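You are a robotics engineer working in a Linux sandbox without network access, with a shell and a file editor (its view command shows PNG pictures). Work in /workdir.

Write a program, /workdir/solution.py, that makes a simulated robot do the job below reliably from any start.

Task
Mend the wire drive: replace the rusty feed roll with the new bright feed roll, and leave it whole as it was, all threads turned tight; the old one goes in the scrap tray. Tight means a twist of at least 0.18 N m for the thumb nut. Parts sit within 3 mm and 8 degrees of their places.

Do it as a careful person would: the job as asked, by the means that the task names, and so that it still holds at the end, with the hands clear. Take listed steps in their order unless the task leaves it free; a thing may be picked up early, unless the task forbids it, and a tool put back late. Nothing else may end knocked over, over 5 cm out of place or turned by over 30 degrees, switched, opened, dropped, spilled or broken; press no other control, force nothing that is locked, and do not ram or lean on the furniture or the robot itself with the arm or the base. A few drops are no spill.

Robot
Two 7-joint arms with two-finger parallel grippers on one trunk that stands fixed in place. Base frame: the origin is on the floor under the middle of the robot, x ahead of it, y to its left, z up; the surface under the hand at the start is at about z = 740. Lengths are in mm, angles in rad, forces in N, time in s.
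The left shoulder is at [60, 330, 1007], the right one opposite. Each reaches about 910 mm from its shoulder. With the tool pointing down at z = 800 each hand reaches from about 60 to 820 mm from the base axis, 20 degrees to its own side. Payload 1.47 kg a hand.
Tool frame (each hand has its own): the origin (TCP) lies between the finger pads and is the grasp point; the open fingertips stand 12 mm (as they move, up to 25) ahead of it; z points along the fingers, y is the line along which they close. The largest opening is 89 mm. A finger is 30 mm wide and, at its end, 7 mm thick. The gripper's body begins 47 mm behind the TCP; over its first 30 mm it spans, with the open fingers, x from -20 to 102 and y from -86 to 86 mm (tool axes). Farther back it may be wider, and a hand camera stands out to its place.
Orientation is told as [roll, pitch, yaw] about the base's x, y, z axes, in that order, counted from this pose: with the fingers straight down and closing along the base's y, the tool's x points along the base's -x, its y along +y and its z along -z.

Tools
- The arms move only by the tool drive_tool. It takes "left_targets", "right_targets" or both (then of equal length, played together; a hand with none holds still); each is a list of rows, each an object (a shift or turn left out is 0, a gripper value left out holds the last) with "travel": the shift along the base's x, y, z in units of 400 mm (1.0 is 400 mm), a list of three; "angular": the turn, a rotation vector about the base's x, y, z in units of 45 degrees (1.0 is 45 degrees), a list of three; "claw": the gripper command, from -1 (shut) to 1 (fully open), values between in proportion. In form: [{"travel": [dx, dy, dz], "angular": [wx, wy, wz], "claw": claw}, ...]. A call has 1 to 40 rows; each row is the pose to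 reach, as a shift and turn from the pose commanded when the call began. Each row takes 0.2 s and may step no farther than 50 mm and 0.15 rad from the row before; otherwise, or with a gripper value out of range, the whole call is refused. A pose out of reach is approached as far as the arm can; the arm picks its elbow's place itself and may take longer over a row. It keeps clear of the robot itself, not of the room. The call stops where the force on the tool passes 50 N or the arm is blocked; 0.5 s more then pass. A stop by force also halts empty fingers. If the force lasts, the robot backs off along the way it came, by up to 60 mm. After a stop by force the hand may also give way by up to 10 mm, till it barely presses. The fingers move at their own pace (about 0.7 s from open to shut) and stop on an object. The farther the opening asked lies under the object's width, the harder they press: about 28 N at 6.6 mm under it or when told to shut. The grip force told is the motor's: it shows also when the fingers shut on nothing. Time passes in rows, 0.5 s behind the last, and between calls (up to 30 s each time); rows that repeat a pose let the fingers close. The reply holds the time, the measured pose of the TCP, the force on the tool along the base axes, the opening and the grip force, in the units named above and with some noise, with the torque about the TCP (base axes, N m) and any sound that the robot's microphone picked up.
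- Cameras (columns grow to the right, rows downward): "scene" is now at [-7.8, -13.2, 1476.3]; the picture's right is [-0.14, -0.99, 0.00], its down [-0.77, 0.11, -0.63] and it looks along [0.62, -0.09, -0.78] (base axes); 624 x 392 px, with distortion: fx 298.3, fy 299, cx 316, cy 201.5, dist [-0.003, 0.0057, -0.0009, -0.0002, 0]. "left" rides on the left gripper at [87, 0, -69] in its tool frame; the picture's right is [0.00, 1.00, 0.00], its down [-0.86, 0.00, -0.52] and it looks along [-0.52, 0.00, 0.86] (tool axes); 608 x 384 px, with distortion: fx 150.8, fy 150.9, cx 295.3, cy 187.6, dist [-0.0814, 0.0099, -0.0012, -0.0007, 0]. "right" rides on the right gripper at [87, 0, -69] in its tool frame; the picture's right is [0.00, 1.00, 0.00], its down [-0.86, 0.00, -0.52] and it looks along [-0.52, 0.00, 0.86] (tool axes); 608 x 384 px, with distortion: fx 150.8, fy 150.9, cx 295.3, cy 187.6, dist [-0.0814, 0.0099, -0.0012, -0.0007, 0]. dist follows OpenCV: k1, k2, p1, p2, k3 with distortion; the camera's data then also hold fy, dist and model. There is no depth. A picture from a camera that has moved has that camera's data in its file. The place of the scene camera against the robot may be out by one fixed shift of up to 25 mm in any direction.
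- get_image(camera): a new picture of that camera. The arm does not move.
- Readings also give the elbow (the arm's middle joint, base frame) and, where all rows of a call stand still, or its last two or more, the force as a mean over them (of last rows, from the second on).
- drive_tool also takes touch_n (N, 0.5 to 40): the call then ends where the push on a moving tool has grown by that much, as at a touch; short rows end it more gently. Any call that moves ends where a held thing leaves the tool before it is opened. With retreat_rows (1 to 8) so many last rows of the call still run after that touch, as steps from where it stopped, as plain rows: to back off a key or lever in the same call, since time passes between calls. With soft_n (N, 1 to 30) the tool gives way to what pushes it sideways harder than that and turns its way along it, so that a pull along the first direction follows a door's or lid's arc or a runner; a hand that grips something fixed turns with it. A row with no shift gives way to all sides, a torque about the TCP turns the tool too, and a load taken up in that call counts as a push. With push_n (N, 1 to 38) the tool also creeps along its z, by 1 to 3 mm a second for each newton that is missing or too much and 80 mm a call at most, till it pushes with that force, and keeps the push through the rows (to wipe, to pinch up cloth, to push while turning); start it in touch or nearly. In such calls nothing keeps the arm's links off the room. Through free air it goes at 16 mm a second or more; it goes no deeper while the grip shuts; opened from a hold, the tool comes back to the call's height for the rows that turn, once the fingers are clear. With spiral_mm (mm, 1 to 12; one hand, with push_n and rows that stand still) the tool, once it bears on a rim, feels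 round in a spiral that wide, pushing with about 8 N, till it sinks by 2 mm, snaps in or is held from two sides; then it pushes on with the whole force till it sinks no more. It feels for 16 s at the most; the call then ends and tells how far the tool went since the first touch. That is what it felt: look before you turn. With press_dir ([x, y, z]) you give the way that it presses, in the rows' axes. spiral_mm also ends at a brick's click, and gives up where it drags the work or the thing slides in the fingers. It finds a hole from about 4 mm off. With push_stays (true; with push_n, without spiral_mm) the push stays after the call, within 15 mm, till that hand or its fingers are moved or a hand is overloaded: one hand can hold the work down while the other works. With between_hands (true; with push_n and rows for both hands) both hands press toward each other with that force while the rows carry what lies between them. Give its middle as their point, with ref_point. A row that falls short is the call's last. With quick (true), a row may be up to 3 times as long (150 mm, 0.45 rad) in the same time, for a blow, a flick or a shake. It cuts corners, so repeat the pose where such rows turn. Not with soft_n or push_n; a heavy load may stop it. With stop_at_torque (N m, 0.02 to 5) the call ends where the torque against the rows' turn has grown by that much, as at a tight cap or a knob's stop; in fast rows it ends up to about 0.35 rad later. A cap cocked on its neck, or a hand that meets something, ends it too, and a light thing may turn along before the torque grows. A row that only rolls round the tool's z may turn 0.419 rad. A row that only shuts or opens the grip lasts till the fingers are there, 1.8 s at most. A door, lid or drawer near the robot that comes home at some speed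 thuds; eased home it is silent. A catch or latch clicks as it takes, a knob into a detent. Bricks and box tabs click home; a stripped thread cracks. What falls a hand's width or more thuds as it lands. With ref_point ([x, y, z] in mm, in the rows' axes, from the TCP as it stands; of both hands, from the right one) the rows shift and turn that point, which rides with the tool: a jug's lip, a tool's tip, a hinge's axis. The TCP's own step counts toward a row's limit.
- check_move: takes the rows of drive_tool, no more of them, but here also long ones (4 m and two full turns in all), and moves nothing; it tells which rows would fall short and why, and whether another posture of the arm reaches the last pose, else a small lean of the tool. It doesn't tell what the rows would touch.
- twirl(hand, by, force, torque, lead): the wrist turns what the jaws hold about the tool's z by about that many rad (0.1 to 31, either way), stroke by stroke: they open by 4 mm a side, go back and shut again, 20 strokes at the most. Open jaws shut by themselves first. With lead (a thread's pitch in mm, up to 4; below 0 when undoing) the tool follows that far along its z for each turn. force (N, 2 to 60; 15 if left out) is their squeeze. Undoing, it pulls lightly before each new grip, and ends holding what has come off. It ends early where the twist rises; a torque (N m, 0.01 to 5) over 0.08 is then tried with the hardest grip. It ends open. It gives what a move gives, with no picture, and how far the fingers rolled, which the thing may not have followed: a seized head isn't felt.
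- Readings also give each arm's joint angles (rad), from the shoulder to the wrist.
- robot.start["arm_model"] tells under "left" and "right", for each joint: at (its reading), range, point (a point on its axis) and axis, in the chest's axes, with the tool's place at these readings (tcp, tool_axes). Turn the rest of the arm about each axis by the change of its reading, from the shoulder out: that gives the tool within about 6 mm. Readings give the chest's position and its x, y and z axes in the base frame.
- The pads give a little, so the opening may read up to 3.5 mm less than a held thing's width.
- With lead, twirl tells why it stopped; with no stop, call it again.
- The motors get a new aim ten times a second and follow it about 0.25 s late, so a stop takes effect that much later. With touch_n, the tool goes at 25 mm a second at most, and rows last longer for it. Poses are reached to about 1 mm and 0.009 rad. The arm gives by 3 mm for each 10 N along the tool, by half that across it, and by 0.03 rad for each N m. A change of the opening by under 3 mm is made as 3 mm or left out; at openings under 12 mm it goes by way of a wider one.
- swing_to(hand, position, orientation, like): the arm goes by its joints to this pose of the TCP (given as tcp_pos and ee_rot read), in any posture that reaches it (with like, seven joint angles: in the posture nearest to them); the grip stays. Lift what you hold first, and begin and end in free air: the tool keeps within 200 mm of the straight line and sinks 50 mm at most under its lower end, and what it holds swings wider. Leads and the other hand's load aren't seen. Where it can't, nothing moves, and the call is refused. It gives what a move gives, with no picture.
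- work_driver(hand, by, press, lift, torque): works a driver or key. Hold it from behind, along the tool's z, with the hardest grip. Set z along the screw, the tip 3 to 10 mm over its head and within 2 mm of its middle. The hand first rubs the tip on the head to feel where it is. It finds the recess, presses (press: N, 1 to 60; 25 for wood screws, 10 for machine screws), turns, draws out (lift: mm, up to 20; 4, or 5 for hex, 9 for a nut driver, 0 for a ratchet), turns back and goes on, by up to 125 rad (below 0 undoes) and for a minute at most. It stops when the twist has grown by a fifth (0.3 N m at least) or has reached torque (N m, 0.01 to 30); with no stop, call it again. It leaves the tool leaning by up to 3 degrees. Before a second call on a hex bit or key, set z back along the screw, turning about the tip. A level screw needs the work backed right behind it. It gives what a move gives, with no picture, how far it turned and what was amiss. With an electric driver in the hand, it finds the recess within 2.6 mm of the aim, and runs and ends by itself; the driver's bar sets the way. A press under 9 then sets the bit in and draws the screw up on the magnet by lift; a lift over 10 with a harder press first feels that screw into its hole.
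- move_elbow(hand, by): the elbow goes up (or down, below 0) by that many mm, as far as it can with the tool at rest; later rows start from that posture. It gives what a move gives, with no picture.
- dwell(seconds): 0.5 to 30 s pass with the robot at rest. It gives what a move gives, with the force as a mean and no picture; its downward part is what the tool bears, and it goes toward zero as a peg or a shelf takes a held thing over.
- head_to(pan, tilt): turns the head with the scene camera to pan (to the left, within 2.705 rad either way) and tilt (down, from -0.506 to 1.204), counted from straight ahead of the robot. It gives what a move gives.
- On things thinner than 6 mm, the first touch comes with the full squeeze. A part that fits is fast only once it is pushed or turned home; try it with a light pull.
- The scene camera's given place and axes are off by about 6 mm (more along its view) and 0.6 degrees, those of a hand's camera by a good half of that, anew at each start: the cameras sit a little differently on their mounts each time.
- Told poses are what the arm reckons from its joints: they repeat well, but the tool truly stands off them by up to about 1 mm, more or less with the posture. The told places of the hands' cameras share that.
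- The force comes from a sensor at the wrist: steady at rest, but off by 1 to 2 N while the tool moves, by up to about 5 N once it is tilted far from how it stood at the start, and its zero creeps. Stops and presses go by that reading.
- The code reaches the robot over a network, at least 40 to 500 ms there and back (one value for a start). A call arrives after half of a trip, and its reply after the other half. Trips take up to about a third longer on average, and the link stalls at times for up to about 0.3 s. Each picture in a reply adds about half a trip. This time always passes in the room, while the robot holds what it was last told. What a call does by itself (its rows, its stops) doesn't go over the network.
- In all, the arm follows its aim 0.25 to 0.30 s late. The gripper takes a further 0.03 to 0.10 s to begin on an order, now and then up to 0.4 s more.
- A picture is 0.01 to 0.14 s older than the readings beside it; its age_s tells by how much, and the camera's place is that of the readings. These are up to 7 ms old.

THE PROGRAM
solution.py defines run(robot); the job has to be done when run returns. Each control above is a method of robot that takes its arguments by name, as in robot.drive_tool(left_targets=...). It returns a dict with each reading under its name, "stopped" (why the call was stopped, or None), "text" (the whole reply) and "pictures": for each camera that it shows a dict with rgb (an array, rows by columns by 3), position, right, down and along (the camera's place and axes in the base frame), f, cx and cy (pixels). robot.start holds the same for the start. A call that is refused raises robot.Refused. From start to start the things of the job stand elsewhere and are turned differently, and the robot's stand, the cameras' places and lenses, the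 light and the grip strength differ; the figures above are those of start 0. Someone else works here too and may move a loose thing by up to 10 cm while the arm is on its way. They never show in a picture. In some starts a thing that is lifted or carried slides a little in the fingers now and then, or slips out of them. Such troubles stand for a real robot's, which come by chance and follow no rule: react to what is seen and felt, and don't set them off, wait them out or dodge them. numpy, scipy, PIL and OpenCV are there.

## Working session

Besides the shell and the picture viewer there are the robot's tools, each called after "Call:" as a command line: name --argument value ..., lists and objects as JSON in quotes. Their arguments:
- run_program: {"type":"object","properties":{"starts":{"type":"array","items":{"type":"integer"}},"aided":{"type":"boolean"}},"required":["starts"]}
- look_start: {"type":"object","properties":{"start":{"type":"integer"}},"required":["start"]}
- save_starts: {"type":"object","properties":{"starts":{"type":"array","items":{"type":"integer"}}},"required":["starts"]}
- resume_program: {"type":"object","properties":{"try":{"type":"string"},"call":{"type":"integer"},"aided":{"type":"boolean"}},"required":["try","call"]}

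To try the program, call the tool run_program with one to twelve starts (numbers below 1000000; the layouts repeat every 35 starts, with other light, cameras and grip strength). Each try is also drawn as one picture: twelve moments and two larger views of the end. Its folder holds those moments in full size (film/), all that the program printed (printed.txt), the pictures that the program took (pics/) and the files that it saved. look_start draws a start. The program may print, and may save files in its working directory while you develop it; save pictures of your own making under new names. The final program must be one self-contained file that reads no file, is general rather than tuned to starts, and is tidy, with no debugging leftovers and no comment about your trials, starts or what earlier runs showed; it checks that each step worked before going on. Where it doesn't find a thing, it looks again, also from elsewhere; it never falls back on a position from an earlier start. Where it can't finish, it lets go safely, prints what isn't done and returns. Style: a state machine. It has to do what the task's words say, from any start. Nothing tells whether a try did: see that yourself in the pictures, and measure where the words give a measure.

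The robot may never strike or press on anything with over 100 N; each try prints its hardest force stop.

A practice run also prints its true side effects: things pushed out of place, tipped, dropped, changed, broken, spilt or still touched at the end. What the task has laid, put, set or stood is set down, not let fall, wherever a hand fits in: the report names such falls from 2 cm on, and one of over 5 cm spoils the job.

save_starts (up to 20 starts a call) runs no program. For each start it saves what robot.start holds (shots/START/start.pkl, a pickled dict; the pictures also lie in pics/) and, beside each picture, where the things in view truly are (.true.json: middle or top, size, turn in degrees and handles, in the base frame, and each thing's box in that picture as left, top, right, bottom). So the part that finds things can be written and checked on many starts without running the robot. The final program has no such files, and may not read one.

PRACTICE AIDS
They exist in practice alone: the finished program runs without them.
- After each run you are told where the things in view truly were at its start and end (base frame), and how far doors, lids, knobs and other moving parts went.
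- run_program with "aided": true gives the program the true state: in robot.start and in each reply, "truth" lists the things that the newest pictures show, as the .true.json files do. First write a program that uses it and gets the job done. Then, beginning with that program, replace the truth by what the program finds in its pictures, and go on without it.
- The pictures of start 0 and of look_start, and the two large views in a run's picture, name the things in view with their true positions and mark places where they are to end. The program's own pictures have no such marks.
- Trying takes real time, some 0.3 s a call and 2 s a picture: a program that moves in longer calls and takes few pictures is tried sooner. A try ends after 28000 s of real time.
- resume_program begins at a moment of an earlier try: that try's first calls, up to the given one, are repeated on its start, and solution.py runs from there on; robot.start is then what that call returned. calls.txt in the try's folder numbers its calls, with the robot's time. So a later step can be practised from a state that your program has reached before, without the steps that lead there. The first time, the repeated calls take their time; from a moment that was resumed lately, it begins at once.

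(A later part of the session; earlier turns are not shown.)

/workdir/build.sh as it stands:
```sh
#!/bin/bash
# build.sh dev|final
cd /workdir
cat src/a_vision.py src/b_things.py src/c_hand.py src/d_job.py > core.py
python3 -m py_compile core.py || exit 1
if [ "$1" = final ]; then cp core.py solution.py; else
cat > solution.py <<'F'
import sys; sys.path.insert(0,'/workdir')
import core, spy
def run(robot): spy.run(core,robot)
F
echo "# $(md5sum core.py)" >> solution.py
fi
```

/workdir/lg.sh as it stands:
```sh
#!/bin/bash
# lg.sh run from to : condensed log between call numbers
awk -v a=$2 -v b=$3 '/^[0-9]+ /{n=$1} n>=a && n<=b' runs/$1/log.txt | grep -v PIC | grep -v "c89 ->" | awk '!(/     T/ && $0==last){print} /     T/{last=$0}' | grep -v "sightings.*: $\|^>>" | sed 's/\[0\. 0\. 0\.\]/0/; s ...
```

Call:
run_program --starts '[1023,1020,1021,1022,1024,1025,1027,1029]' --aided true

```text
start 1023: the program ran to its end; ended at 457 s after 242 calls; force stops 10, the hardest at 53 N; side effects: none; picture: runs/036_start1023/film.png
truly, at the start (base frame, mm): bright feed roll middle [618.0, 133.0, 817.0], turned -90.0 degrees; bright feed roll middle [430.0, 257.0, 747.0], turned -45.0 degrees; axle bridge middle [618.0, 100.0, 841.0], turned -90.0 degrees; thumb nut middle [618.0, 133.0, 853.0], turned -90.0 degrees; thumb nut middle [618.0, 67.0, 853.0], turned -90.0 degrees; finger guard middle [610.0, 100.0, 865.0], turned -90.0 degrees; rusty feed roll middle [618.0, 67.0, 817.0], turned -90.0 degrees; scrap top [588.0, -160.0, 744.0], turned -90.0 degrees; scrap tray middle [588.0, -160.0, 755.0], turned -90.0 degrees
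truly, at the end (base frame, mm): bright feed roll middle [618.0, 133.0, 817.0], turned -90.0 degrees; bright feed roll middle [430.0, 257.0, 747.0], turned -45.0 degrees; axle bridge middle [618.0, 100.0, 841.0], turned -90.0 degrees; thumb nut middle [618.0, 133.0, 853.0], turned -90.0 degrees; thumb nut middle [618.0, 67.0, 853.0], turned -90.0 degrees; finger guard middle [610.0, 100.0, 865.0], turned -90.0 degrees; rusty feed roll middle [618.0, 67.0, 817.0], turned -90.0 degrees; scrap top [588.0, -160.0, 744.0], turned -90.0 degrees
gauge left 4.4 mount [-2.86 -3.85 -4.09]
left: 13

start 1020: the program ran to its end; ended at 56 s after 28 calls; force stops 0; side effects: none; picture: runs/036_start1020/film.png
truly, at the start (base frame, mm): bright feed roll middle [618.0, 133.0, 817.0], turned -90.0 degrees; bright feed roll middle [586.0, 296.0, 747.0], turned -141.0 degrees; axle bridge middle [618.0, 100.0, 841.0], turned -90.0 degrees; thumb nut middle [618.0, 133.0, 853.0], turned -90.0 degrees; thumb nut middle [618.0, 67.0, 853.0], turned -90.0 degrees; finger guard middle [610.0, 100.0, 865.0], turned -90.0 degrees; rusty feed roll middle [618.0, 67.0, 817.0], turned -90.0 degrees; scrap top [588.0, -160.0, 744.0], turned -90.0 degrees
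truly, at the end (base frame, mm): bright feed roll middle [618.0, 133.0, 817.0], turned -90.0 degrees; bright feed roll middle [586.0, 296.0, 747.0], turned -141.0 degrees; axle bridge middle [618.0, 100.0, 841.0], turned -90.0 degrees; thumb nut middle [618.0, 133.0, 853.0], turned -90.0 degrees; thumb nut middle [618.0, 67.0, 853.0], turned -90.0 degrees; finger guard middle [610.0, 100.0, 865.0], turned -90.0 degrees; rusty feed roll middle [618.0, 67.0, 817.0], turned -90.0 degrees; scrap top [588.0, -160.0, 744.0], turned -90.0 degrees; scrap tray middle [588.0, -160.0, 755.0], turned -90.0 degrees
gauge left 0.7 mount [-0.47 -3.77  3.66]
table [23.8, 24.7, 24.6, None]
left: 0

start 1021: the program ran to its end; ended at 424 s after 233 calls; force stops 9, the hardest at 52 N; side effects: none; picture: runs/036_start1021/film.png
truly, at the start (base frame, mm): bright feed roll middle [618.0, 83.0, 817.0], turned -90.0 degrees; bright feed roll middle [434.0, 241.0, 747.0], turned -123.0 degrees; axle bridge middle [618.0, 50.0, 841.0], turned -90.0 degrees; thumb nut middle [618.0, 83.0, 853.0], turned -90.0 degrees; thumb nut middle [618.0, 17.0, 853.0], turned -90.0 degrees; finger guard middle [610.0, 50.0, 865.0], turned -90.0 degrees; rusty feed roll middle [618.0, 17.0, 817.0], turned -90.0 degrees; scrap top [588.0, -210.0, 744.0], turned -90.0 degrees
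truly, at the end (base frame, mm): bright feed roll middle [618.0, 83.0, 817.0], turned -90.0 degrees; bright feed roll middle [434.0, 241.0, 747.0], turned -123.0 degrees; axle bridge middle [618.0, 50.0, 841.0], turned -90.0 degrees; thumb nut middle [618.0, 83.0, 853.0], turned -90.0 degrees; thumb nut middle [618.0, 17.0, 853.0], turned -90.0 degrees; finger guard middle [610.0, 50.0, 865.0], turned -90.0 degrees; rusty feed roll middle [618.0, 17.0, 817.0], turned -90.0 degrees; scrap top [588.0, -210.0, 744.0], turned -90.0 degrees; scrap tray middle [588.0, -210.0, 755.0], turned -90.0 degrees
gauge left 0.4 mount [ 0.28 -0.52  0.25]
left: 13

start 1022: the program ran to its end; ended at 457 s after 241 calls; force stops 0; side effects: none; picture: runs/036_start1022/film.png
truly, at the start (base frame, mm): bright feed roll middle [668.0, 83.0, 817.0], turned -90.0 degrees; bright feed roll middle [685.0, 318.0, 747.0], turned 57.0 degrees; axle bridge middle [668.0, 50.0, 841.0], turned -90.0 degrees; thumb nut middle [668.0, 83.0, 853.0], turned -90.0 degrees; thumb nut middle [668.0, 17.0, 853.0], turned -90.0 degrees; finger guard middle [660.0, 50.0, 865.0], turned -90.0 degrees; rusty feed roll middle [668.0, 17.0, 817.0], turned -90.0 degrees; scrap top [638.0, -210.0, 744.0], turned -90.0 degrees
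truly, at the end (base frame, mm): bright feed roll middle [668.0, 83.0, 817.0], turned -90.0 degrees; bright feed roll middle [685.0, 318.0, 747.0], turned 57.0 degrees; axle bridge middle [668.0, 50.0, 841.0], turned -90.0 degrees; thumb nut middle [668.0, 83.0, 853.0], turned -90.0 degrees; thumb nut middle [668.0, 17.0, 853.0], turned -90.0 degrees; finger guard middle [660.0, 50.0, 865.0], turned -90.0 degrees; rusty feed roll middle [668.0, 17.0, 817.0], turned -90.0 degrees; scrap top [638.0, -210.0, 744.0], turned -90.0 degrees
gauge left 0.7 mount [ 2.1  -0.44  2.05]
left: 13

start 1024: the program ran to its end; ended at 505 s after 237 calls; force stops 0; side effects: none; picture: runs/036_start1024/film.png
truly, at the start (base frame, mm): bright feed roll middle [668.0, 83.0, 817.0], turned -90.0 degrees; bright feed roll middle [594.0, 242.0, 747.0], turned 78.0 degrees; axle bridge middle [668.0, 50.0, 841.0], turned -90.0 degrees; thumb nut middle [668.0, 83.0, 853.0], turned -90.0 degrees; thumb nut middle [668.0, 17.0, 853.0], turned -90.0 degrees; finger guard middle [660.0, 50.0, 865.0], turned -90.0 degrees; rusty feed roll middle [668.0, 17.0, 817.0], turned -90.0 degrees; scrap top [638.0, -210.0, 744.0], turned -90.0 degrees
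truly, at the end (base frame, mm): bright feed roll middle [668.0, 83.0, 817.0], turned -90.0 degrees; bright feed roll middle [594.0, 242.0, 747.0], turned 78.0 degrees; axle bridge middle [668.0, 50.0, 841.0], turned -90.0 degrees; thumb nut middle [668.0, 83.0, 853.0], turned -90.0 degrees; thumb nut middle [668.0, 17.0, 853.0], turned -90.0 degrees; finger guard middle [660.0, 50.0, 865.0], turned -90.0 degrees; rusty feed roll middle [668.0, 17.0, 817.0], turned -90.0 degrees; scrap top [638.0, -210.0, 744.0], turned -90.0 degrees
gauge left 1.8 mount [-0.71  0.02 -5.38]
left: 13

start 1025: the program ran to its end; ended at 462 s after 240 calls; force stops 1, the hardest at 50 N; side effects: none; picture: runs/036_start1025/film.png
truly, at the start (base frame, mm): bright feed roll middle [668.0, -67.0, 817.0], turned -90.0 degrees; bright feed roll middle [675.0, 124.0, 747.0], turned -139.0 degrees; axle bridge middle [668.0, -100.0, 841.0], turned -90.0 degrees; thumb nut middle [668.0, -67.0, 853.0], turned -90.0 degrees; thumb nut middle [668.0, -133.0, 853.0], turned -90.0 degrees; finger guard middle [660.0, -100.0, 865.0], turned -90.0 degrees; rusty feed roll middle [668.0, -133.0, 817.0], turned -90.0 degrees; scrap top [638.0, -360.0, 744.0], turned -90.0 degrees
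truly, at the end (base frame, mm): bright feed roll middle [668.0, -67.0, 817.0], turned -90.0 degrees; brass spacer middle [668.0, -67.0, 830.0], turned -90.0 degrees; bright feed roll middle [675.0, 124.0, 747.0], turned -139.0 degrees; brass spacer middle [668.0, -133.0, 830.0], turned -90.0 degrees; axle bridge middle [668.0, -100.0, 841.0], turned -90.0 degrees; thumb nut middle [668.0, -67.0, 853.0], turned -90.0 degrees; thumb nut middle [668.0, -133.0, 853.0], turned -90.0 degrees; finger guard middle [660.0, -100.0, 865.0], turned -90.0 degrees; rusty feed roll middle [668.0, -133.0, 817.0], turned -90.0 degrees; scrap top [638.0, -360.0, 744.0], turned -90.0 degrees
gauge right 0.4 mount [-0.39 -1.48  0.46]
left: 13

start 1027: the program ran to its end; ended at 466 s after 241 calls; force stops 14, the hardest at 56 N; side effects: none; picture: runs/036_start1027/film.png
truly, at the start (base frame, mm): bright feed roll middle [618.0, 233.0, 817.0], turned -90.0 degrees; bright feed roll middle [417.0, 251.0, 747.0], turned -2.0 degrees; axle bridge middle [618.0, 200.0, 841.0], turned -90.0 degrees; thumb nut middle [618.0, 233.0, 853.0], turned -90.0 degrees; thumb nut middle [618.0, 167.0, 853.0], turned -90.0 degrees; finger guard middle [610.0, 200.0, 865.0], turned -90.0 degrees; rusty feed roll middle [618.0, 167.0, 817.0], turned -90.0 degrees; scrap top [588.0, -60.0, 744.0], turned -90.0 degrees; scrap tray middle [588.0, -60.0, 755.0], turned -90.0 degrees
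truly, at the end (base frame, mm): bright feed roll middle [618.0, 233.0, 817.0], turned -90.0 degrees; bright feed roll middle [466.0, 238.0, 747.0], turned 1.0 degrees; axle bridge middle [618.0, 200.0, 841.0], turned -90.0 degrees; thumb nut middle [618.0, 233.0, 853.0], turned -90.0 degrees; thumb nut middle [618.0, 167.0, 853.0], turned -90.0 degrees; finger guard middle [610.0, 200.0, 865.0], turned -90.0 degrees; rusty feed roll middle [618.0, 167.0, 817.0], turned -90.0 degrees; scrap top [588.0, -60.0, 744.0], turned -90.0 degrees
gauge left 1.3 mount [ 2.1  -0.6  -1.08]
left: 13

start 1029: the program ran to its end; ended at 441 s after 242 calls; force stops 0; side effects: none; picture: runs/036_start1029/film.png
truly, at the start (base frame, mm): bright feed roll middle [668.0, -17.0, 817.0], turned -90.0 degrees; bright feed roll middle [756.0, 187.0, 747.0], turned -41.0 degrees; axle bridge middle [668.0, -50.0, 841.0], turned -90.0 degrees; thumb nut middle [668.0, -17.0, 853.0], turned -90.0 degrees; thumb nut middle [668.0, -83.0, 853.0], turned -90.0 degrees; finger guard middle [660.0, -50.0, 865.0], turned -90.0 degrees; rusty feed roll middle [668.0, -83.0, 817.0], turned -90.0 degrees; scrap top [638.0, -310.0, 744.0], turned -90.0 degrees
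truly, at the end (base frame, mm): bright feed roll middle [668.0, -17.0, 817.0], turned -90.0 degrees; bright feed roll middle [756.0, 187.0, 747.0], turned -41.0 degrees; brass spacer middle [668.0, -83.0, 830.0], turned -90.0 degrees; axle bridge middle [668.0, -50.0, 841.0], turned -90.0 degrees; thumb nut middle [668.0, -17.0, 853.0], turned -90.0 degrees; thumb nut middle [668.0, -83.0, 853.0], turned -90.0 degrees; finger guard middle [660.0, -50.0, 865.0], turned -90.0 degrees; rusty feed roll middle [668.0, -83.0, 817.0], turned -90.0 degrees; scrap top [638.0, -310.0, 744.0], turned -90.0 degrees
gauge right 0.7 mount [-0.23 -4.02 -1.22]
left: 13
```

```bash
cd /workdir && for s in 1021 1022 1023; do echo == $s; W=260 ./lg.sh 036_start$s 14 27; grep "TROUBLE\|REFUSED\|>>" runs/036_start$s/log.txt | cut -c1-150 | uniq -c | head -5; done
```

```text
== 1021
 sightings 1s: 1.35 [435.63 242.5 0. ] | 0.73 [449.63 220.5 0. ] | 0.40 [535.63 216.5 0. ]
 drive [617.63 50.5 0. ] mount [ 0.28 -0.52 0.25] [0.11 0.13 0. ] new [435.63 242.5 0. ] rusty (0, -33.0)
## GAUGE new roll
15 L t23 13r d[1.6 0.5 2. ] a-3.14 c0 -> [609.3, 50.6, 932.4] [0.002, -0.002, 1.576] F [0.4, -0.1, 0.0] Tz 0.0 w 0.0 j7 -1.1 
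16 L t25 8r d[ 0. 0. -30.] a0.00 touch_n=3 -> [609.5, 50.6, 914.4] [0.002, -0.002, 1.576] F [0.3, 0.0, 0.6] Tz 0.02 w 0.0 j7 -1.1  7 (left hand): TOUCH
17 L t26 1r d[0. 0. 9.] a0.00 -> [609.2, 50.7, 923.4] [0.002, -0.003, 1.576] F [0.2, 0.2, 0.3] Tz 0.01 w 0.0 j7 -1.1 
 offset [0. 0. 0.4]
18 L t29 13r d[-162. -150. -138.] a-0.00 c0 -> [447.6, -98.7, 784.9] [0.002, 0.0, 1.572] F [0.2, -0.1, -0.1] Tz 0.0 w 0.0 j7 -0.7 
19 L t31 9r d[ 0. 0. -32.9] a0.00 touch_n=3 -> [447.5, -99.2, 764.2] [0.002, 0.0, 1.572] F [0.2, 0.1, 0.7] Tz 0.02 w 0.0 j7 -0.7  8 (left hand): TOUCH
20 L t32 1r d[ 0. 0. 20.] a0.00 -> [447.8, -99.2, 783.7] [0.002, 0.002, 1.572] F [0.2, 0.1, -0.1] Tz 0.01 w 0.0 j7 -0.7 
21 L t33 2r d[ 0. -0.2 1.2] a0.00 c22 -> [447.8, -99.4, 785.3] [0.0, 0.002, 1.572] F [0.2, 0.0, 0.1] Tz 0.01 w 22.0 j7 -0.7 
22 L t35 9r d[ 0. 0. -33.] a0.00 touch_n=3 -> [448.0, -99.6, 765.1] [0.0, 0.0, 1.572] F [0.2, 0.2, 0.6] Tz 0.03 w 22.0 j7 -0.7  8 (left hand): TOUCH
23 L t36 1r d[ 0. 0. 20.] a0.00 -> [447.2, -99.0, 785.1] [0.0, 0.002, 1.572] F [0.0, 0.1, -0.1] Tz 0.0 w 22.0 j7 -0.7 
24 L t39 12r d[-110. 270. 0.3] a0.00 c22 -> [337.3, 170.7, 785.0] [0.002, 0.002, 1.572] F [0.4, 0.0, 0.2] Tz 0.02 w 22.0 j7 -1.1 
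25 L t41 9r d[ 0. 0. -32.9] a0.00 touch_n=3 -> [337.7, 170.4, 765.1] [0.002, 0.002, 1.572] F [0.4, 0.1, 0.7] Tz 0.02 w 22.0 j7 -1.1  8 (left hand): TOUCH
26 L t42 1r d[ 0. 0. 20.] a0.00 -> [337.3, 170.6, 785.3] [0.0, 0.003, 1.571] F [0.3, 0.1, -0.1] Tz 0.0 w 22.0 j7 -1.1 
27 L t45 14r d[280.1 49.9 0.3] a0.00 c22 -> [621.5, 215.4, 799.0] [-0.021, 0.058, 1.552] F [-4.9, -0.7, 19.6] Tz -0.51 w 22.0 j7 -1.5 
      1 >> NEXT: the left arm was stopped: stopped in row 2 (left hand): the arm was blocked (hand on something outside); the commanded pose is now the measur
      1 >> NEXT: the left arm was stopped: stopped in row 2 (left hand): the force on the tool passed its limit at 51 N (the readings are from after the stop)
      1 >> NEXT: the left arm was stopped: stopped in row 2 (left hand): the force on the tool passed its limit at 52 N (the readings are from after the stop)
      2 >> NEXT: the left arm was stopped: stopped in row 2 (left hand): the force on the tool passed its limit at 51 N (the readings are from after the stop)
      1 >> NEXT: the left arm was stopped: stopped in row 2 (left hand): the force on the tool passed its limit at 50 N (the readings are from after the stop)
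== 1022
 sightings 2s: 1.24 [683.79 316.08 0. ] | 0.64 [685.79 292.08 0. ]
 drive [667.79 50.08 0. ] mount [ 2.1 -0.44 2.05] [-0.29 0.18 0.11] new [683.79 316.08 0. ] rusty (0, -33.0)
## GAUGE new roll
15 L t25 13r d[3.8 2.1 2. ] a-3.14 c0 -> [659.7, 50.2, 932.3] [0.0, -0.002, 1.576] F [-0.2, -0.4, -0.2] Tz 0.0 w 0.0 j7 -1.1 
16 L t27 8r d[ 0. 0. -30.] a0.00 touch_n=3 -> [660.1, 50.3, 914.7] [0.002, -0.002, 1.576] F [-0.3, -0.2, 0.5] Tz 0.0 w 0.0 j7 -1.1  7 (left hand): TOUCH
17 L t28 1r d[0. 0. 9.] a0.00 -> [659.7, 50.4, 923.7] [0.002, -0.002, 1.576] F [0.0, -0.3, -0.4] Tz 0.0 w 0.0 j7 -1.1 
 offset [0. 0. 0.7]
18 L t31 13r d[-162. -150. -138.] a-0.00 c0 -> [497.5, -99.9, 785.0] [0.002, -0.003, 1.571] F [0.2, -0.4, 0.0] Tz 0.01 w 0.0 j7 -0.7 
19 L t33 9r d[ 0. 0. -32.8] a0.00 touch_n=3 -> [497.7, -99.6, 764.4] [0.0, -0.002, 1.571] F [0.0, -0.3, 0.4] Tz 0.01 w 0.0 j7 -0.7  8 (left hand): TOUCH
20 L t34 1r d[ 0. 0. 20.] a0.00 -> [498.0, -99.8, 784.5] [0.0, -0.002, 1.571] F [0.1, -0.3, 0.2] Tz 0.0 w 0.0 j7 -0.7 
21 L t35 2r d[ 0.1 -0. 1.3] a0.00 c22 -> [497.9, -99.9, 785.5] [0.0, -0.002, 1.571] F [0.2, -0.1, -0.1] Tz 0.01 w 22.0 j7 -0.7 
22 L t37 9r d[ 0. 0. -33.] a0.00 touch_n=3 -> [497.9, -100.2, 765.3] [0.0, -0.002, 1.571] F [-0.1, -0.1, 0.2] Tz 0.01 w 22.0 j7 -0.7  8 (left hand): TOUCH
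23 L t38 1r d[ 0. 0. 20.] a0.00 -> [497.6, -99.7, 784.8] [0.0, -0.002, 1.571] F [-0.1, -0.5, 0.0] Tz 0.01 w 22.0 j7 -0.7 
24 L t42 12r d[-110. 270. 0.4] a0.00 c22 -> [387.9, 169.9, 786.0] [0.0, -0.002, 1.571] F [0.1, 0.0, -0.1] Tz 0.0 w 22.0 j7 -1.1 
25 L t44 9r d[ 0. 0. -33.1] a0.00 touch_n=3 -> [388.0, 170.3, 765.3] [0.0, -0.002, 1.571] F [-0.1, -0.3, -0.1] Tz 0.01 w 22.0 j7 -1.1  7 (left hand): TOUCH
26 L t44 1r d[ 0. 0. 20.] a0.00 -> [387.4, 170.7, 785.3] [0.0, -0.002, 1.571] F [-0.1, -0.3, -0.2] Tz 0.01 w 22.0 j7 -1.1 
27 L t48 14r d[280. 50. 0.4] a0.00 c22 -> [672.1, 216.2, 800.2] [-0.023, 0.051, 1.551] F [-5.8, -0.5, 17.9] Tz -0.49 w 22.0 j7 -1.5 
     14 >> NEXT: the left arm was stopped: stopped in row 2 (left hand): the arm was blocked (hand on something outside); the commanded pose is now the measur
      1 >> Not done: getting the new roll upright on the table; it is upright on the table.
      1 >> Not done: getting the finger guard upright on the table; it is on its axle or pins.
      1 >> Not done: getting the left thumb nut upright on the table; it is on its axle or pins.
      1 >> Not done: getting the right thumb nut upright on the table; it is on its axle or pins.
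== 1023
 sightings 2s: 1.32 [432.23 257.13 0. ] | 0.78 [448.23 237.13 0. ] | 0.32 [538.23 267.13 0. ]
 drive [618.23 99.13 0. ] mount [-2.86 -3.85 -4.09] [0.12 0.05 0.02] new [432.23 257.13 0. ] rusty (0, -33.0)
## GAUGE new roll
15 L t26 13r d[-1.8 -4.9 2. ] a-3.14 c0 -> [610.3, 99.2, 932.6] [-0.003, 0.0, 1.571] F [0.0, -0.2, 0.0] Tz 0.0 w 0.0 j7 -1.2 
16 L t28 8r d[ 0. 0. -30.] a0.00 touch_n=3 -> [610.0, 99.1, 918.4] [-0.002, 0.0, 1.571] F [-0.4, 0.3, 0.5] Tz 0.0 w 0.0 j7 -1.2  6 (left hand): TOUCH
17 L t29 1r d[0. 0. 9.] a0.00 -> [609.7, 99.3, 927.3] [-0.003, 0.0, 1.571] F [-0.1, -0.2, -0.1] Tz 0.01 w 0.0 j7 -1.2 
 offset [0. 0. 4.4]
18 L t32 13r d[-162. -150. -138.] a-0.00 c0 -> [447.9, -50.8, 789.1] [-0.002, 0.0, 1.571] F [0.2, -0.4, 0.1] Tz 0.01 w 0.0 j7 -0.8 
19 L t34 9r d[ 0. 0. -32.9] a0.00 touch_n=3 -> [447.9, -50.6, 767.9] [-0.002, 0.0, 1.571] F [0.1, 0.3, 0.7] Tz 0.0 w 0.0 j7 -0.8  8 (left hand): TOUCH
20 L t35 1r d[ 0. 0. 20.] a0.00 -> [447.4, -50.2, 787.1] [-0.002, 0.0, 1.571] F [-0.1, 0.1, 0.2] Tz 0.0 w 0.0 j7 -0.8 
21 L t36 2r d[ 0.1 -0. 1.5] a0.00 c22 -> [448.1, -50.7, 788.8] [-0.002, 0.002, 1.571] F [0.1, -0.1, 0.2] Tz 0.01 w 22.1 j7 -0.8 
22 L t38 9r d[ 0. 0. -32.9] a0.00 touch_n=3 -> [448.3, -50.7, 768.6] [-0.002, 0.002, 1.571] F [-0.3, 0.1, 0.8] Tz 0.01 w 22.1 j7 -0.8  8 (left hand): TOUCH
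23 L t39 1r d[ 0. 0. 20.] a0.00 -> [448.2, -50.4, 788.8] [-0.003, 0.002, 1.571] F [-0.1, -0.1, 0.2] Tz 0.0 w 22.1 j7 -0.8 
24 L t42 12r d[-110. 270. 0.8] a0.00 c22 -> [337.9, 219.6, 789.5] [-0.002, 0.0, 1.571] F [0.1, -0.1, 0.2] Tz 0.01 w 22.1 j7 -1.2 
25 L t45 9r d[ 0. 0. -33.] a0.00 touch_n=3 -> [338.7, 218.8, 766.9] [-0.003, 0.0, 1.572] F [-0.2, 0.0, 0.1] Tz 0.0 w 22.1 j7 -1.2  8 (left hand): TOUCH
26 L t46 1r d[ 0. 0. 20.] a0.00 -> [337.8, 219.2, 786.6] [-0.003, 0.0, 1.572] F [0.2, -0.3, -0.1] Tz 0.01 w 22.1 j7 -1.2 
27 L t49 14r d[280.1 49.9 2.5] a0.00 c22 -> [622.2, 265.3, 803.2] [-0.021, 0.054, 1.555] F [-4.6, -1.4, 19.7] Tz -0.42 w 22.1 j7 -1.6 
      2 >> NEXT: the left arm was stopped: stopped in row 2 (left hand): the arm was blocked (hand on something outside); the commanded pose is now the measur
      1 >> NEXT: the left arm was stopped: stopped in row 2 (left hand): the force on the tool passed its limit at 51 N (the readings are from after the stop)
      3 >> NEXT: the left arm was stopped: stopped in row 2 (left hand): the force on the tool passed its limit at 50 N (the readings are from after the stop)
      1 >> NEXT: the left arm was stopped: stopped in row 2 (left hand): the force on the tool passed its limit at 53 N (the readings are from after the stop)
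      1 >> NEXT: the left arm was stopped: stopped in row 2 (left hand): the arm was blocked (hand on something outside); the commanded pose is now the measur
```

```bash
cd /workdir && ./build.sh dev
```

```text
(no output)
```

Call:
run_program --starts '[1023,1032,1033,1034,1035,1036,1037,1038,1039,1040,1041,1042]'

```text
start 1023: the program ran to its end; ended at 675 s after 328 calls; force stops 0; side effects: none; picture: runs/037_start1023/film.png
truly, at the start (base frame, mm): bright feed roll middle [618.0, 133.0, 817.0], turned -90.0 degrees; bright feed roll middle [430.0, 257.0, 747.0], turned -45.0 degrees; axle bridge middle [618.0, 100.0, 841.0], turned -90.0 degrees; thumb nut middle [618.0, 133.0, 853.0], turned -90.0 degrees; thumb nut middle [618.0, 67.0, 853.0], turned -90.0 degrees; finger guard middle [610.0, 100.0, 865.0], turned -90.0 degrees; rusty feed roll middle [618.0, 67.0, 817.0], turned -90.0 degrees; scrap top [588.0, -160.0, 744.0], turned -90.0 degrees; scrap tray middle [588.0, -160.0, 755.0], turned -90.0 degrees
truly, at the end (base frame, mm): bright feed roll middle [618.0, 133.0, 817.0], turned -90.0 degrees; brass spacer middle [618.0, 133.0, 830.0], turned -90.0 degrees; bright feed roll middle [618.0, 68.0, 817.0], turned -45.0 degrees; brass spacer middle [619.0, 67.0, 830.0], turned -119.0 degrees; axle bridge middle [619.0, 101.0, 841.0], turned -90.0 degrees; thumb nut middle [618.0, 133.0, 853.0], turned 159.0 degrees; thumb nut middle [618.0, 67.0, 853.0], turned 170.0 degrees; finger guard middle [610.0, 100.0, 865.0], turned -90.0 degrees; rusty feed roll middle [587.0, -161.0, 751.0], turned -90.0 degrees; scrap top [588.0, -160.0, 744.0], turned -90.0 degrees; scrap tray middle [588.0, -160.0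, 755.0], turned -90.0 degrees
gauge left 4.4 mount [-2.56 -4.14 -4.07]
left: 0

start 1032: the program ran to its end; ended at 804 s after 344 calls; force stops 0; side effects: none; picture: runs/037_start1032/film.png
truly, at the start (base frame, mm): bright feed roll middle [618.0, 33.0, 817.0], turned -90.0 degrees; bright feed roll middle [477.0, 75.0, 747.0], turned 161.0 degrees; axle bridge middle [618.0, 0.0, 841.0], turned -90.0 degrees; thumb nut middle [618.0, 33.0, 853.0], turned -90.0 degrees; thumb nut middle [618.0, -33.0, 853.0], turned -90.0 degrees; finger guard middle [610.0, 0.0, 865.0], turned -90.0 degrees; rusty feed roll middle [618.0, -33.0, 817.0], turned -90.0 degrees; scrap top [588.0, -260.0, 744.0], turned -90.0 degrees
truly, at the end (base frame, mm): bright feed roll middle [618.0, 33.0, 817.0], turned -90.0 degrees; brass spacer middle [618.0, 33.0, 830.0], turned -90.0 degrees; bright feed roll middle [618.0, -33.0, 817.0], turned 168.0 degrees; brass spacer middle [618.0, -33.0, 830.0], turned -91.0 degrees; axle bridge middle [618.0, -1.0, 841.0], turned -90.0 degrees; thumb nut middle [618.0, 33.0, 853.0], turned 159.0 degrees; thumb nut middle [618.0, -33.0, 853.0], turned 176.0 degrees; finger guard middle [610.0, 0.0, 865.0], turned -90.0 degrees; rusty feed roll middle [589.0, -260.0, 751.0], turned -90.0 degrees; scrap top [588.0, -260.0, 744.0], turned -90.0 degrees; scrap tray middle [588.0, -260.0, 755.0], turned -90.0 degrees
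gauge left 1.0 mount [-1.81  1.57 -4.55]
left: 0

start 1033: the program ran to its end; ended at 645 s after 337 calls; force stops 0; side effects: none; picture: runs/037_start1033/film.png
truly, at the start (base frame, mm): bright feed roll middle [668.0, 83.0, 817.0], turned -90.0 degrees; bright feed roll middle [554.0, 239.0, 747.0], turned 36.0 degrees; axle bridge middle [668.0, 50.0, 841.0], turned -90.0 degrees; thumb nut middle [668.0, 83.0, 853.0], turned -90.0 degrees; thumb nut middle [668.0, 17.0, 853.0], turned -90.0 degrees; finger guard middle [660.0, 50.0, 865.0], turned -90.0 degrees; rusty feed roll middle [668.0, 17.0, 817.0], turned -90.0 degrees; scrap top [638.0, -210.0, 744.0], turned -90.0 degrees
truly, at the end (base frame, mm): bright feed roll middle [668.0, 83.0, 817.0], turned -90.0 degrees; brass spacer middle [668.0, 83.0, 830.0], turned -90.0 degrees; bright feed roll middle [669.0, 17.0, 817.0], turned 36.0 degrees; brass spacer middle [668.0, 17.0, 830.0], turned -90.0 degrees; axle bridge middle [668.0, 50.0, 841.0], turned -90.0 degrees; thumb nut middle [668.0, 83.0, 853.0], turned 160.0 degrees; thumb nut middle [668.0, 17.0, 853.0], turned 175.0 degrees; finger guard middle [660.0, 50.0, 865.0], turned -90.0 degrees; rusty feed roll middle [641.0, -210.0, 751.0], turned -91.0 degrees; scrap top [638.0, -210.0, 744.0], turned -90.0 degrees
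gauge left 0.7 mount [-1.38 -0.35  7.34]
!! 161 lay the rusty roll has left the fingers
  seen 180 1.18 r0 [-350, -29] y0 z-0.0 TABLE
left: 0

start 1034: the program ran to its end; ended at 803 s after 391 calls; force stops 0; side effects: none; picture: runs/037_start1034/film.png
truly, at the start (base frame, mm): bright feed roll middle [618.0, 33.0, 817.0], turned -90.0 degrees; bright feed roll middle [525.0, 244.0, 747.0], turned 134.0 degrees; axle bridge middle [618.0, 0.0, 841.0], turned -90.0 degrees; thumb nut middle [618.0, 33.0, 853.0], turned -90.0 degrees; thumb nut middle [618.0, -33.0, 853.0], turned -90.0 degrees; finger guard middle [610.0, 0.0, 865.0], turned -90.0 degrees; rusty feed roll middle [618.0, -33.0, 817.0], turned -90.0 degrees; scrap top [588.0, -260.0, 744.0], turned -90.0 degrees
truly, at the end (base frame, mm): bright feed roll middle [618.0, 33.0, 817.0], turned -90.0 degrees; bright feed roll middle [618.0, -33.0, 817.0], turned 134.0 degrees; axle bridge middle [619.0, 0.0, 841.0], turned -90.0 degrees; thumb nut middle [618.0, 33.0, 853.0], turned -136.0 degrees; thumb nut middle [618.0, -33.0, 853.0], turned 175.0 degrees; finger guard middle [610.0, 0.0, 865.0], turned -90.0 degrees; rusty feed roll middle [588.0, -261.0, 751.0], turned -91.0 degrees; scrap top [588.0, -260.0, 744.0], turned -90.0 degrees; scrap tray middle [588.0, -260.0, 755.0], turned -90.0 degrees
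gauge right 0.7 mount [ 1.02  0.28 -1.  ]
!! 197 seat the axle bridge has left the fingers
  seen 216 1.25 r0 [-103, -1] y1 z-0.4 ASTRAY
  seen 242 1.21 r0 [-170, -225] y20 z-0.7 TABLE
!! 248 seat the axle bridge has left the fingers
  seen 269 1.22 r0 [-171, -225] y32 z-0.6 TABLE
left: 0

start 1035: the program ran to its end; ended at 667 s after 328 calls; force stops 0; side effects: none; picture: runs/037_start1035/film.png
truly, at the start (base frame, mm): bright feed roll middle [618.0, 33.0, 817.0], turned -90.0 degrees; bright feed roll middle [616.0, 206.0, 747.0], turned 115.0 degrees; axle bridge middle [618.0, 0.0, 841.0], turned -90.0 degrees; thumb nut middle [618.0, 33.0, 853.0], turned -90.0 degrees; thumb nut middle [618.0, -33.0, 853.0], turned -90.0 degrees; finger guard middle [610.0, 0.0, 865.0], turned -90.0 degrees; rusty feed roll middle [618.0, -33.0, 817.0], turned -90.0 degrees; scrap top [588.0, -260.0, 744.0], turned -90.0 degrees
truly, at the end (base frame, mm): bright feed roll middle [618.0, 33.0, 817.0], turned -90.0 degrees; brass spacer middle [618.0, 33.0, 830.0], turned -90.0 degrees; bright feed roll middle [618.0, -33.0, 817.0], turned 145.0 degrees; brass spacer middle [618.0, -33.0, 830.0], turned -90.0 degrees; axle bridge middle [618.0, 1.0, 841.0], turned -90.0 degrees; thumb nut middle [618.0, 33.0, 853.0], turned -137.0 degrees; thumb nut middle [618.0, -33.0, 853.0], turned 179.0 degrees; finger guard middle [610.0, 0.0, 865.0], turned -90.0 degrees; rusty feed roll middle [586.0, -260.0, 751.0], turned -90.0 degrees; scrap top [588.0, -260.0, 744.0], turned -90.0 degrees; scrap tray middle [588.0, -260.0, 755.0], turned -90.0 degrees
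gauge left 0.7 mount [ 3.1  -3.42  3.17]
left: 0

start 1036: the program ran to its end; ended at 812 s after 423 calls; force stops 0; side effects: none; picture: runs/037_start1036/film.png
truly, at the start (base frame, mm): bright feed roll middle [618.0, 33.0, 817.0], turned -90.0 degrees; bright feed roll middle [630.0, 234.0, 747.0], turned -48.0 degrees; axle bridge middle [618.0, 0.0, 841.0], turned -90.0 degrees; thumb nut middle [618.0, 33.0, 853.0], turned -90.0 degrees; thumb nut middle [618.0, -33.0, 853.0], turned -90.0 degrees; finger guard middle [610.0, 0.0, 865.0], turned -90.0 degrees; rusty feed roll middle [618.0, -33.0, 817.0], turned -90.0 degrees; scrap top [588.0, -260.0, 744.0], turned -90.0 degrees
truly, at the end (base frame, mm): bright feed roll middle [618.0, 33.0, 817.0], turned -90.0 degrees; brass spacer middle [618.0, 33.0, 830.0], turned -90.0 degrees; bright feed roll middle [618.0, -33.0, 817.0], turned 1.0 degrees; brass spacer middle [618.0, -33.0, 830.0], turned -113.0 degrees; axle bridge middle [618.0, 1.0, 841.0], turned -92.0 degrees; thumb nut middle [618.0, 33.0, 853.0], turned -133.0 degrees; thumb nut middle [618.0, -33.0, 853.0], turned 175.0 degrees; finger guard middle [610.0, 0.0, 865.0], turned -90.0 degrees; rusty feed roll middle [587.0, -264.0, 751.0], turned -86.0 degrees; scrap top [588.0, -260.0, 744.0], turned -90.0 degrees; scrap tray middle [588.0, -260.0, 755.0], turned -90.0 degrees
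gauge left 1.1 mount [-1.44  0.6   5.9 ]
!! 148 lay the spacer has left the fingers
  seen 167 1.32 r0 [-110, -33] y-0 z-0.5 ASTRAY
  seen 193 0.98 r0 [-154, 196] y-113 z-0.6 TABLE
!! 222 seat the new roll has left the fingers
  seen 241 1.55 r0 [-8, 187] y0 z-0.3 TABLE
!! 391 seat the finger guard has left the fingers
  seen 409 1.27 r0 [-104, 2] y-1 z-0.0 TABLE
left: 0

start 1037: the program ran to its end; ended at 659 s after 342 calls; force stops 0; side effects: none; picture: runs/037_start1037/film.png
truly, at the start (base frame, mm): bright feed roll middle [618.0, 133.0, 817.0], turned -90.0 degrees; bright feed roll middle [507.0, 57.0, 747.0], turned 138.0 degrees; axle bridge middle [618.0, 100.0, 841.0], turned -90.0 degrees; thumb nut middle [618.0, 133.0, 853.0], turned -90.0 degrees; thumb nut middle [618.0, 67.0, 853.0], turned -90.0 degrees; finger guard middle [610.0, 100.0, 865.0], turned -90.0 degrees; rusty feed roll middle [618.0, 67.0, 817.0], turned -90.0 degrees; scrap top [588.0, -160.0, 744.0], turned -90.0 degrees; scrap tray middle [588.0, -160.0, 755.0], turned -90.0 degrees
truly, at the end (base frame, mm): bright feed roll middle [618.0, 133.0, 817.0], turned -90.0 degrees; brass spacer middle [618.0, 133.0, 830.0], turned -90.0 degrees; bright feed roll middle [618.0, 67.0, 817.0], turned -148.0 degrees; brass spacer middle [618.0, 67.0, 830.0], turned -135.0 degrees; axle bridge middle [618.0, 100.0, 841.0], turned -91.0 degrees; thumb nut middle [618.0, 133.0, 853.0], turned 170.0 degrees; thumb nut middle [618.0, 67.0, 853.0], turned -151.0 degrees; finger guard middle [610.0, 100.0, 865.0], turned -90.0 degrees; rusty feed roll middle [585.0, -161.0, 751.0], turned -22.0 degrees; scrap top [588.0, -160.0, 744.0], turned -90.0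 degrees; scrap tray middle [588.0, -160.0, 755.0], turned -90.0 degrees
gauge left 0.8 mount [ 2.08  0.57 -7.84]
!! 167 pick the fingers shut to 0.0 mm on the rusty roll
  seen 186 1.28 r0 [-340, -133] y-0 z-0.5 TABLE
left: 0

start 1038: the program ran to its end; ended at 734 s after 371 calls; force stops 0; side effects: none; picture: runs/037_start1038/film.png
truly, at the start (base frame, mm): bright feed roll middle [618.0, 133.0, 817.0], turned -90.0 degrees; bright feed roll middle [520.0, 252.0, 747.0], turned -84.0 degrees; axle bridge middle [618.0, 100.0, 841.0], turned -90.0 degrees; thumb nut middle [618.0, 133.0, 853.0], turned -90.0 degrees; thumb nut middle [618.0, 67.0, 853.0], turned -90.0 degrees; finger guard middle [610.0, 100.0, 865.0], turned -90.0 degrees; rusty feed roll middle [618.0, 67.0, 817.0], turned -90.0 degrees; scrap top [588.0, -160.0, 744.0], turned -90.0 degrees; scrap tray middle [588.0, -160.0, 755.0], turned -90.0 degrees
truly, at the end (base frame, mm): bright feed roll middle [618.0, 133.0, 817.0], turned -90.0 degrees; brass spacer middle [618.0, 133.0, 830.0], turned -90.0 degrees; bright feed roll middle [618.0, 67.0, 817.0], turned 4.0 degrees; brass spacer middle [619.0, 67.0, 830.0], turned -90.0 degrees; axle bridge middle [619.0, 100.0, 841.0], turned -90.0 degrees; thumb nut middle [618.0, 133.0, 853.0], turned 153.0 degrees; thumb nut middle [618.0, 67.0, 853.0], turned 171.0 degrees; finger guard middle [610.0, 100.0, 865.0], turned -90.0 degrees; rusty feed roll middle [587.0, -164.0, 751.0], turned -94.0 degrees; scrap top [588.0, -160.0, 744.0], turned -90.0 degrees; scrap tray middle [588.0, -160.0, 755.0], turned -90.0 degrees
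gauge left 0.5 mount [-2.32 -1.42  3.9 ]
!! 186 pick the fingers shut to 0.0 mm on the new roll
  seen 203 1.56 r0 [-170, 214] y0 z-0.6 TABLE
!! 209 seat the new roll has left the fingers
  seen 228 1.54 r0 [-102, -39] y0 z-0.6 TABLE
left: 0

start 1039: the program ran to its end; ended at 775 s after 357 calls; force stops 0; side effects: none; picture: runs/037_start1039/film.png
truly, at the start (base frame, mm): bright feed roll middle [668.0, 83.0, 817.0], turned -90.0 degrees; bright feed roll middle [585.0, 99.0, 747.0], turned -179.0 degrees; axle bridge middle [668.0, 50.0, 841.0], turned -90.0 degrees; thumb nut middle [668.0, 83.0, 853.0], turned -90.0 degrees; thumb nut middle [668.0, 17.0, 853.0], turned -90.0 degrees; finger guard middle [660.0, 50.0, 865.0], turned -90.0 degrees; rusty feed roll middle [668.0, 17.0, 817.0], turned -90.0 degrees; scrap top [638.0, -210.0, 744.0], turned -90.0 degrees
truly, at the end (base frame, mm): bright feed roll middle [668.0, 83.0, 817.0], turned -90.0 degrees; brass spacer middle [668.0, 83.0, 830.0], turned -90.0 degrees; bright feed roll middle [668.0, 18.0, 817.0], turned -88.0 degrees; brass spacer middle [668.0, 17.0, 830.0], turned -90.0 degrees; axle bridge middle [668.0, 50.0, 841.0], turned -91.0 degrees; thumb nut middle [668.0, 83.0, 853.0], turned 158.0 degrees; thumb nut middle [668.0, 17.0, 853.0], turned -134.0 degrees; finger guard middle [660.0, 50.0, 865.0], turned -90.0 degrees; rusty feed roll middle [638.0, -212.0, 751.0], turned -90.0 degrees; scrap top [638.0, -210.0, 744.0], turned -90.0 degrees
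gauge left 1.0 mount [-0.03  1.38  0.94]
!! 181 seat the new roll has left the fingers
  seen 199 1.48 r0 [-84, 46] y8 z-0.6 TABLE
left: 0

start 1040: the program ran to its end; ended at 689 s after 365 calls; force stops 0; side effects: none; picture: runs/037_start1040/film.png
truly, at the start (base frame, mm): bright feed roll middle [668.0, 183.0, 817.0], turned -90.0 degrees; bright feed roll middle [475.0, 178.0, 747.0], turned 1.0 degrees; axle bridge middle [668.0, 150.0, 841.0], turned -90.0 degrees; thumb nut middle [668.0, 183.0, 853.0], turned -90.0 degrees; thumb nut middle [668.0, 117.0, 853.0], turned -90.0 degrees; finger guard middle [660.0, 150.0, 865.0], turned -90.0 degrees; rusty feed roll middle [668.0, 117.0, 817.0], turned -90.0 degrees; scrap top [638.0, -110.0, 744.0], turned -90.0 degrees
truly, at the end (base frame, mm): bright feed roll middle [668.0, 183.0, 817.0], turned -90.0 degrees; bright feed roll middle [669.0, 117.0, 817.0], turned 4.0 degrees; axle bridge middle [668.0, 150.0, 841.0], turned -90.0 degrees; thumb nut middle [668.0, 183.0, 853.0], turned 170.0 degrees; thumb nut middle [668.0, 117.0, 853.0], turned 180.0 degrees; finger guard middle [660.0, 150.0, 865.0], turned -90.0 degrees; rusty feed roll middle [639.0, -111.0, 751.0], turned -90.0 degrees; scrap top [638.0, -110.0, 744.0], turned -90.0 degrees
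gauge left 0.4 mount [-0.01  0.11 -0.59]
!! 81 lay the left thumb nut has left the fingers
  seen 100 1.34 r0 [-46, 213] y304 z-1.2 TABLE
!! 204 seat the new roll has left the fingers
  seen 223 1.51 r0 [-146, -3] y0 z-0.6 TABLE
left: 0

start 1041: the program ran to its end; ended at 720 s after 336 calls; force stops 0; side effects: none; picture: runs/037_start1041/film.png
truly, at the start (base frame, mm): bright feed roll middle [618.0, 133.0, 817.0], turned -90.0 degrees; bright feed roll middle [438.0, 113.0, 747.0], turned -153.0 degrees; axle bridge middle [618.0, 100.0, 841.0], turned -90.0 degrees; thumb nut middle [618.0, 133.0, 853.0], turned -90.0 degrees; thumb nut middle [618.0, 67.0, 853.0], turned -90.0 degrees; finger guard middle [610.0, 100.0, 865.0], turned -90.0 degrees; rusty feed roll middle [618.0, 67.0, 817.0], turned -90.0 degrees; scrap top [588.0, -160.0, 744.0], turned -90.0 degrees
truly, at the end (base frame, mm): bright feed roll middle [618.0, 133.0, 817.0], turned -90.0 degrees; brass spacer middle [618.0, 133.0, 830.0], turned -90.0 degrees; bright feed roll middle [619.0, 67.0, 817.0], turned -153.0 degrees; brass spacer middle [618.0, 67.0, 830.0], turned -90.0 degrees; axle bridge middle [618.0, 100.0, 841.0], turned -90.0 degrees; thumb nut middle [618.0, 133.0, 853.0], turned 173.0 degrees; thumb nut middle [618.0, 67.0, 853.0], turned 143.0 degrees; finger guard middle [610.0, 100.0, 865.0], turned -90.0 degrees; rusty feed roll middle [588.0, -165.0, 751.0], turned -90.0 degrees; scrap top [588.0, -160.0, 744.0], turned -90.0 degrees; scrap tray middle [588.0, -160.0, 755.0], turned -90.0 degrees
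gauge left 0.5 mount [-1.34  2.11 -1.53]
!! 81 lay the left thumb nut has left the fingers
  seen 102 1.45 r0 [-126, 121] y299 z-0.7 TABLE
left: 0

start 1042: the program ran to its end; ended at 674 s after 324 calls; force stops 0; side effects: none; picture: runs/037_start1042/film.png
truly, at the start (base frame, mm): bright feed roll middle [668.0, -67.0, 817.0], turned -90.0 degrees; bright feed roll middle [653.0, 105.0, 747.0], turned -96.0 degrees; axle bridge middle [668.0, -100.0, 841.0], turned -90.0 degrees; thumb nut middle [668.0, -67.0, 853.0], turned -90.0 degrees; thumb nut middle [668.0, -133.0, 853.0], turned -90.0 degrees; finger guard middle [660.0, -100.0, 865.0], turned -90.0 degrees; rusty feed roll middle [668.0, -133.0, 817.0], turned -90.0 degrees; scrap top [638.0, -360.0, 744.0], turned -90.0 degrees; scrap tray middle [638.0, -360.0, 755.0], turned -90.0 degrees
truly, at the end (base frame, mm): bright feed roll middle [668.0, -67.0, 817.0], turned -90.0 degrees; brass spacer middle [668.0, -67.0, 830.0], turned -90.0 degrees; bright feed roll middle [669.0, -132.0, 817.0], turned -67.0 degrees; brass spacer middle [669.0, -133.0, 830.0], turned -90.0 degrees; axle bridge middle [669.0, -100.0, 841.0], turned -90.0 degrees; thumb nut middle [668.0, -67.0, 853.0], turned 169.0 degrees; thumb nut middle [668.0, -133.0, 853.0], turned 175.0 degrees; finger guard middle [660.0, -100.0, 865.0], turned -90.0 degrees; rusty feed roll middle [638.0, -362.0, 751.0], turned -90.0 degrees; scrap top [638.0, -360.0, 744.0], turned -90.0 degrees
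gauge right 0.6 mount [-1.44  0.45 -1.73]
left: 0
```

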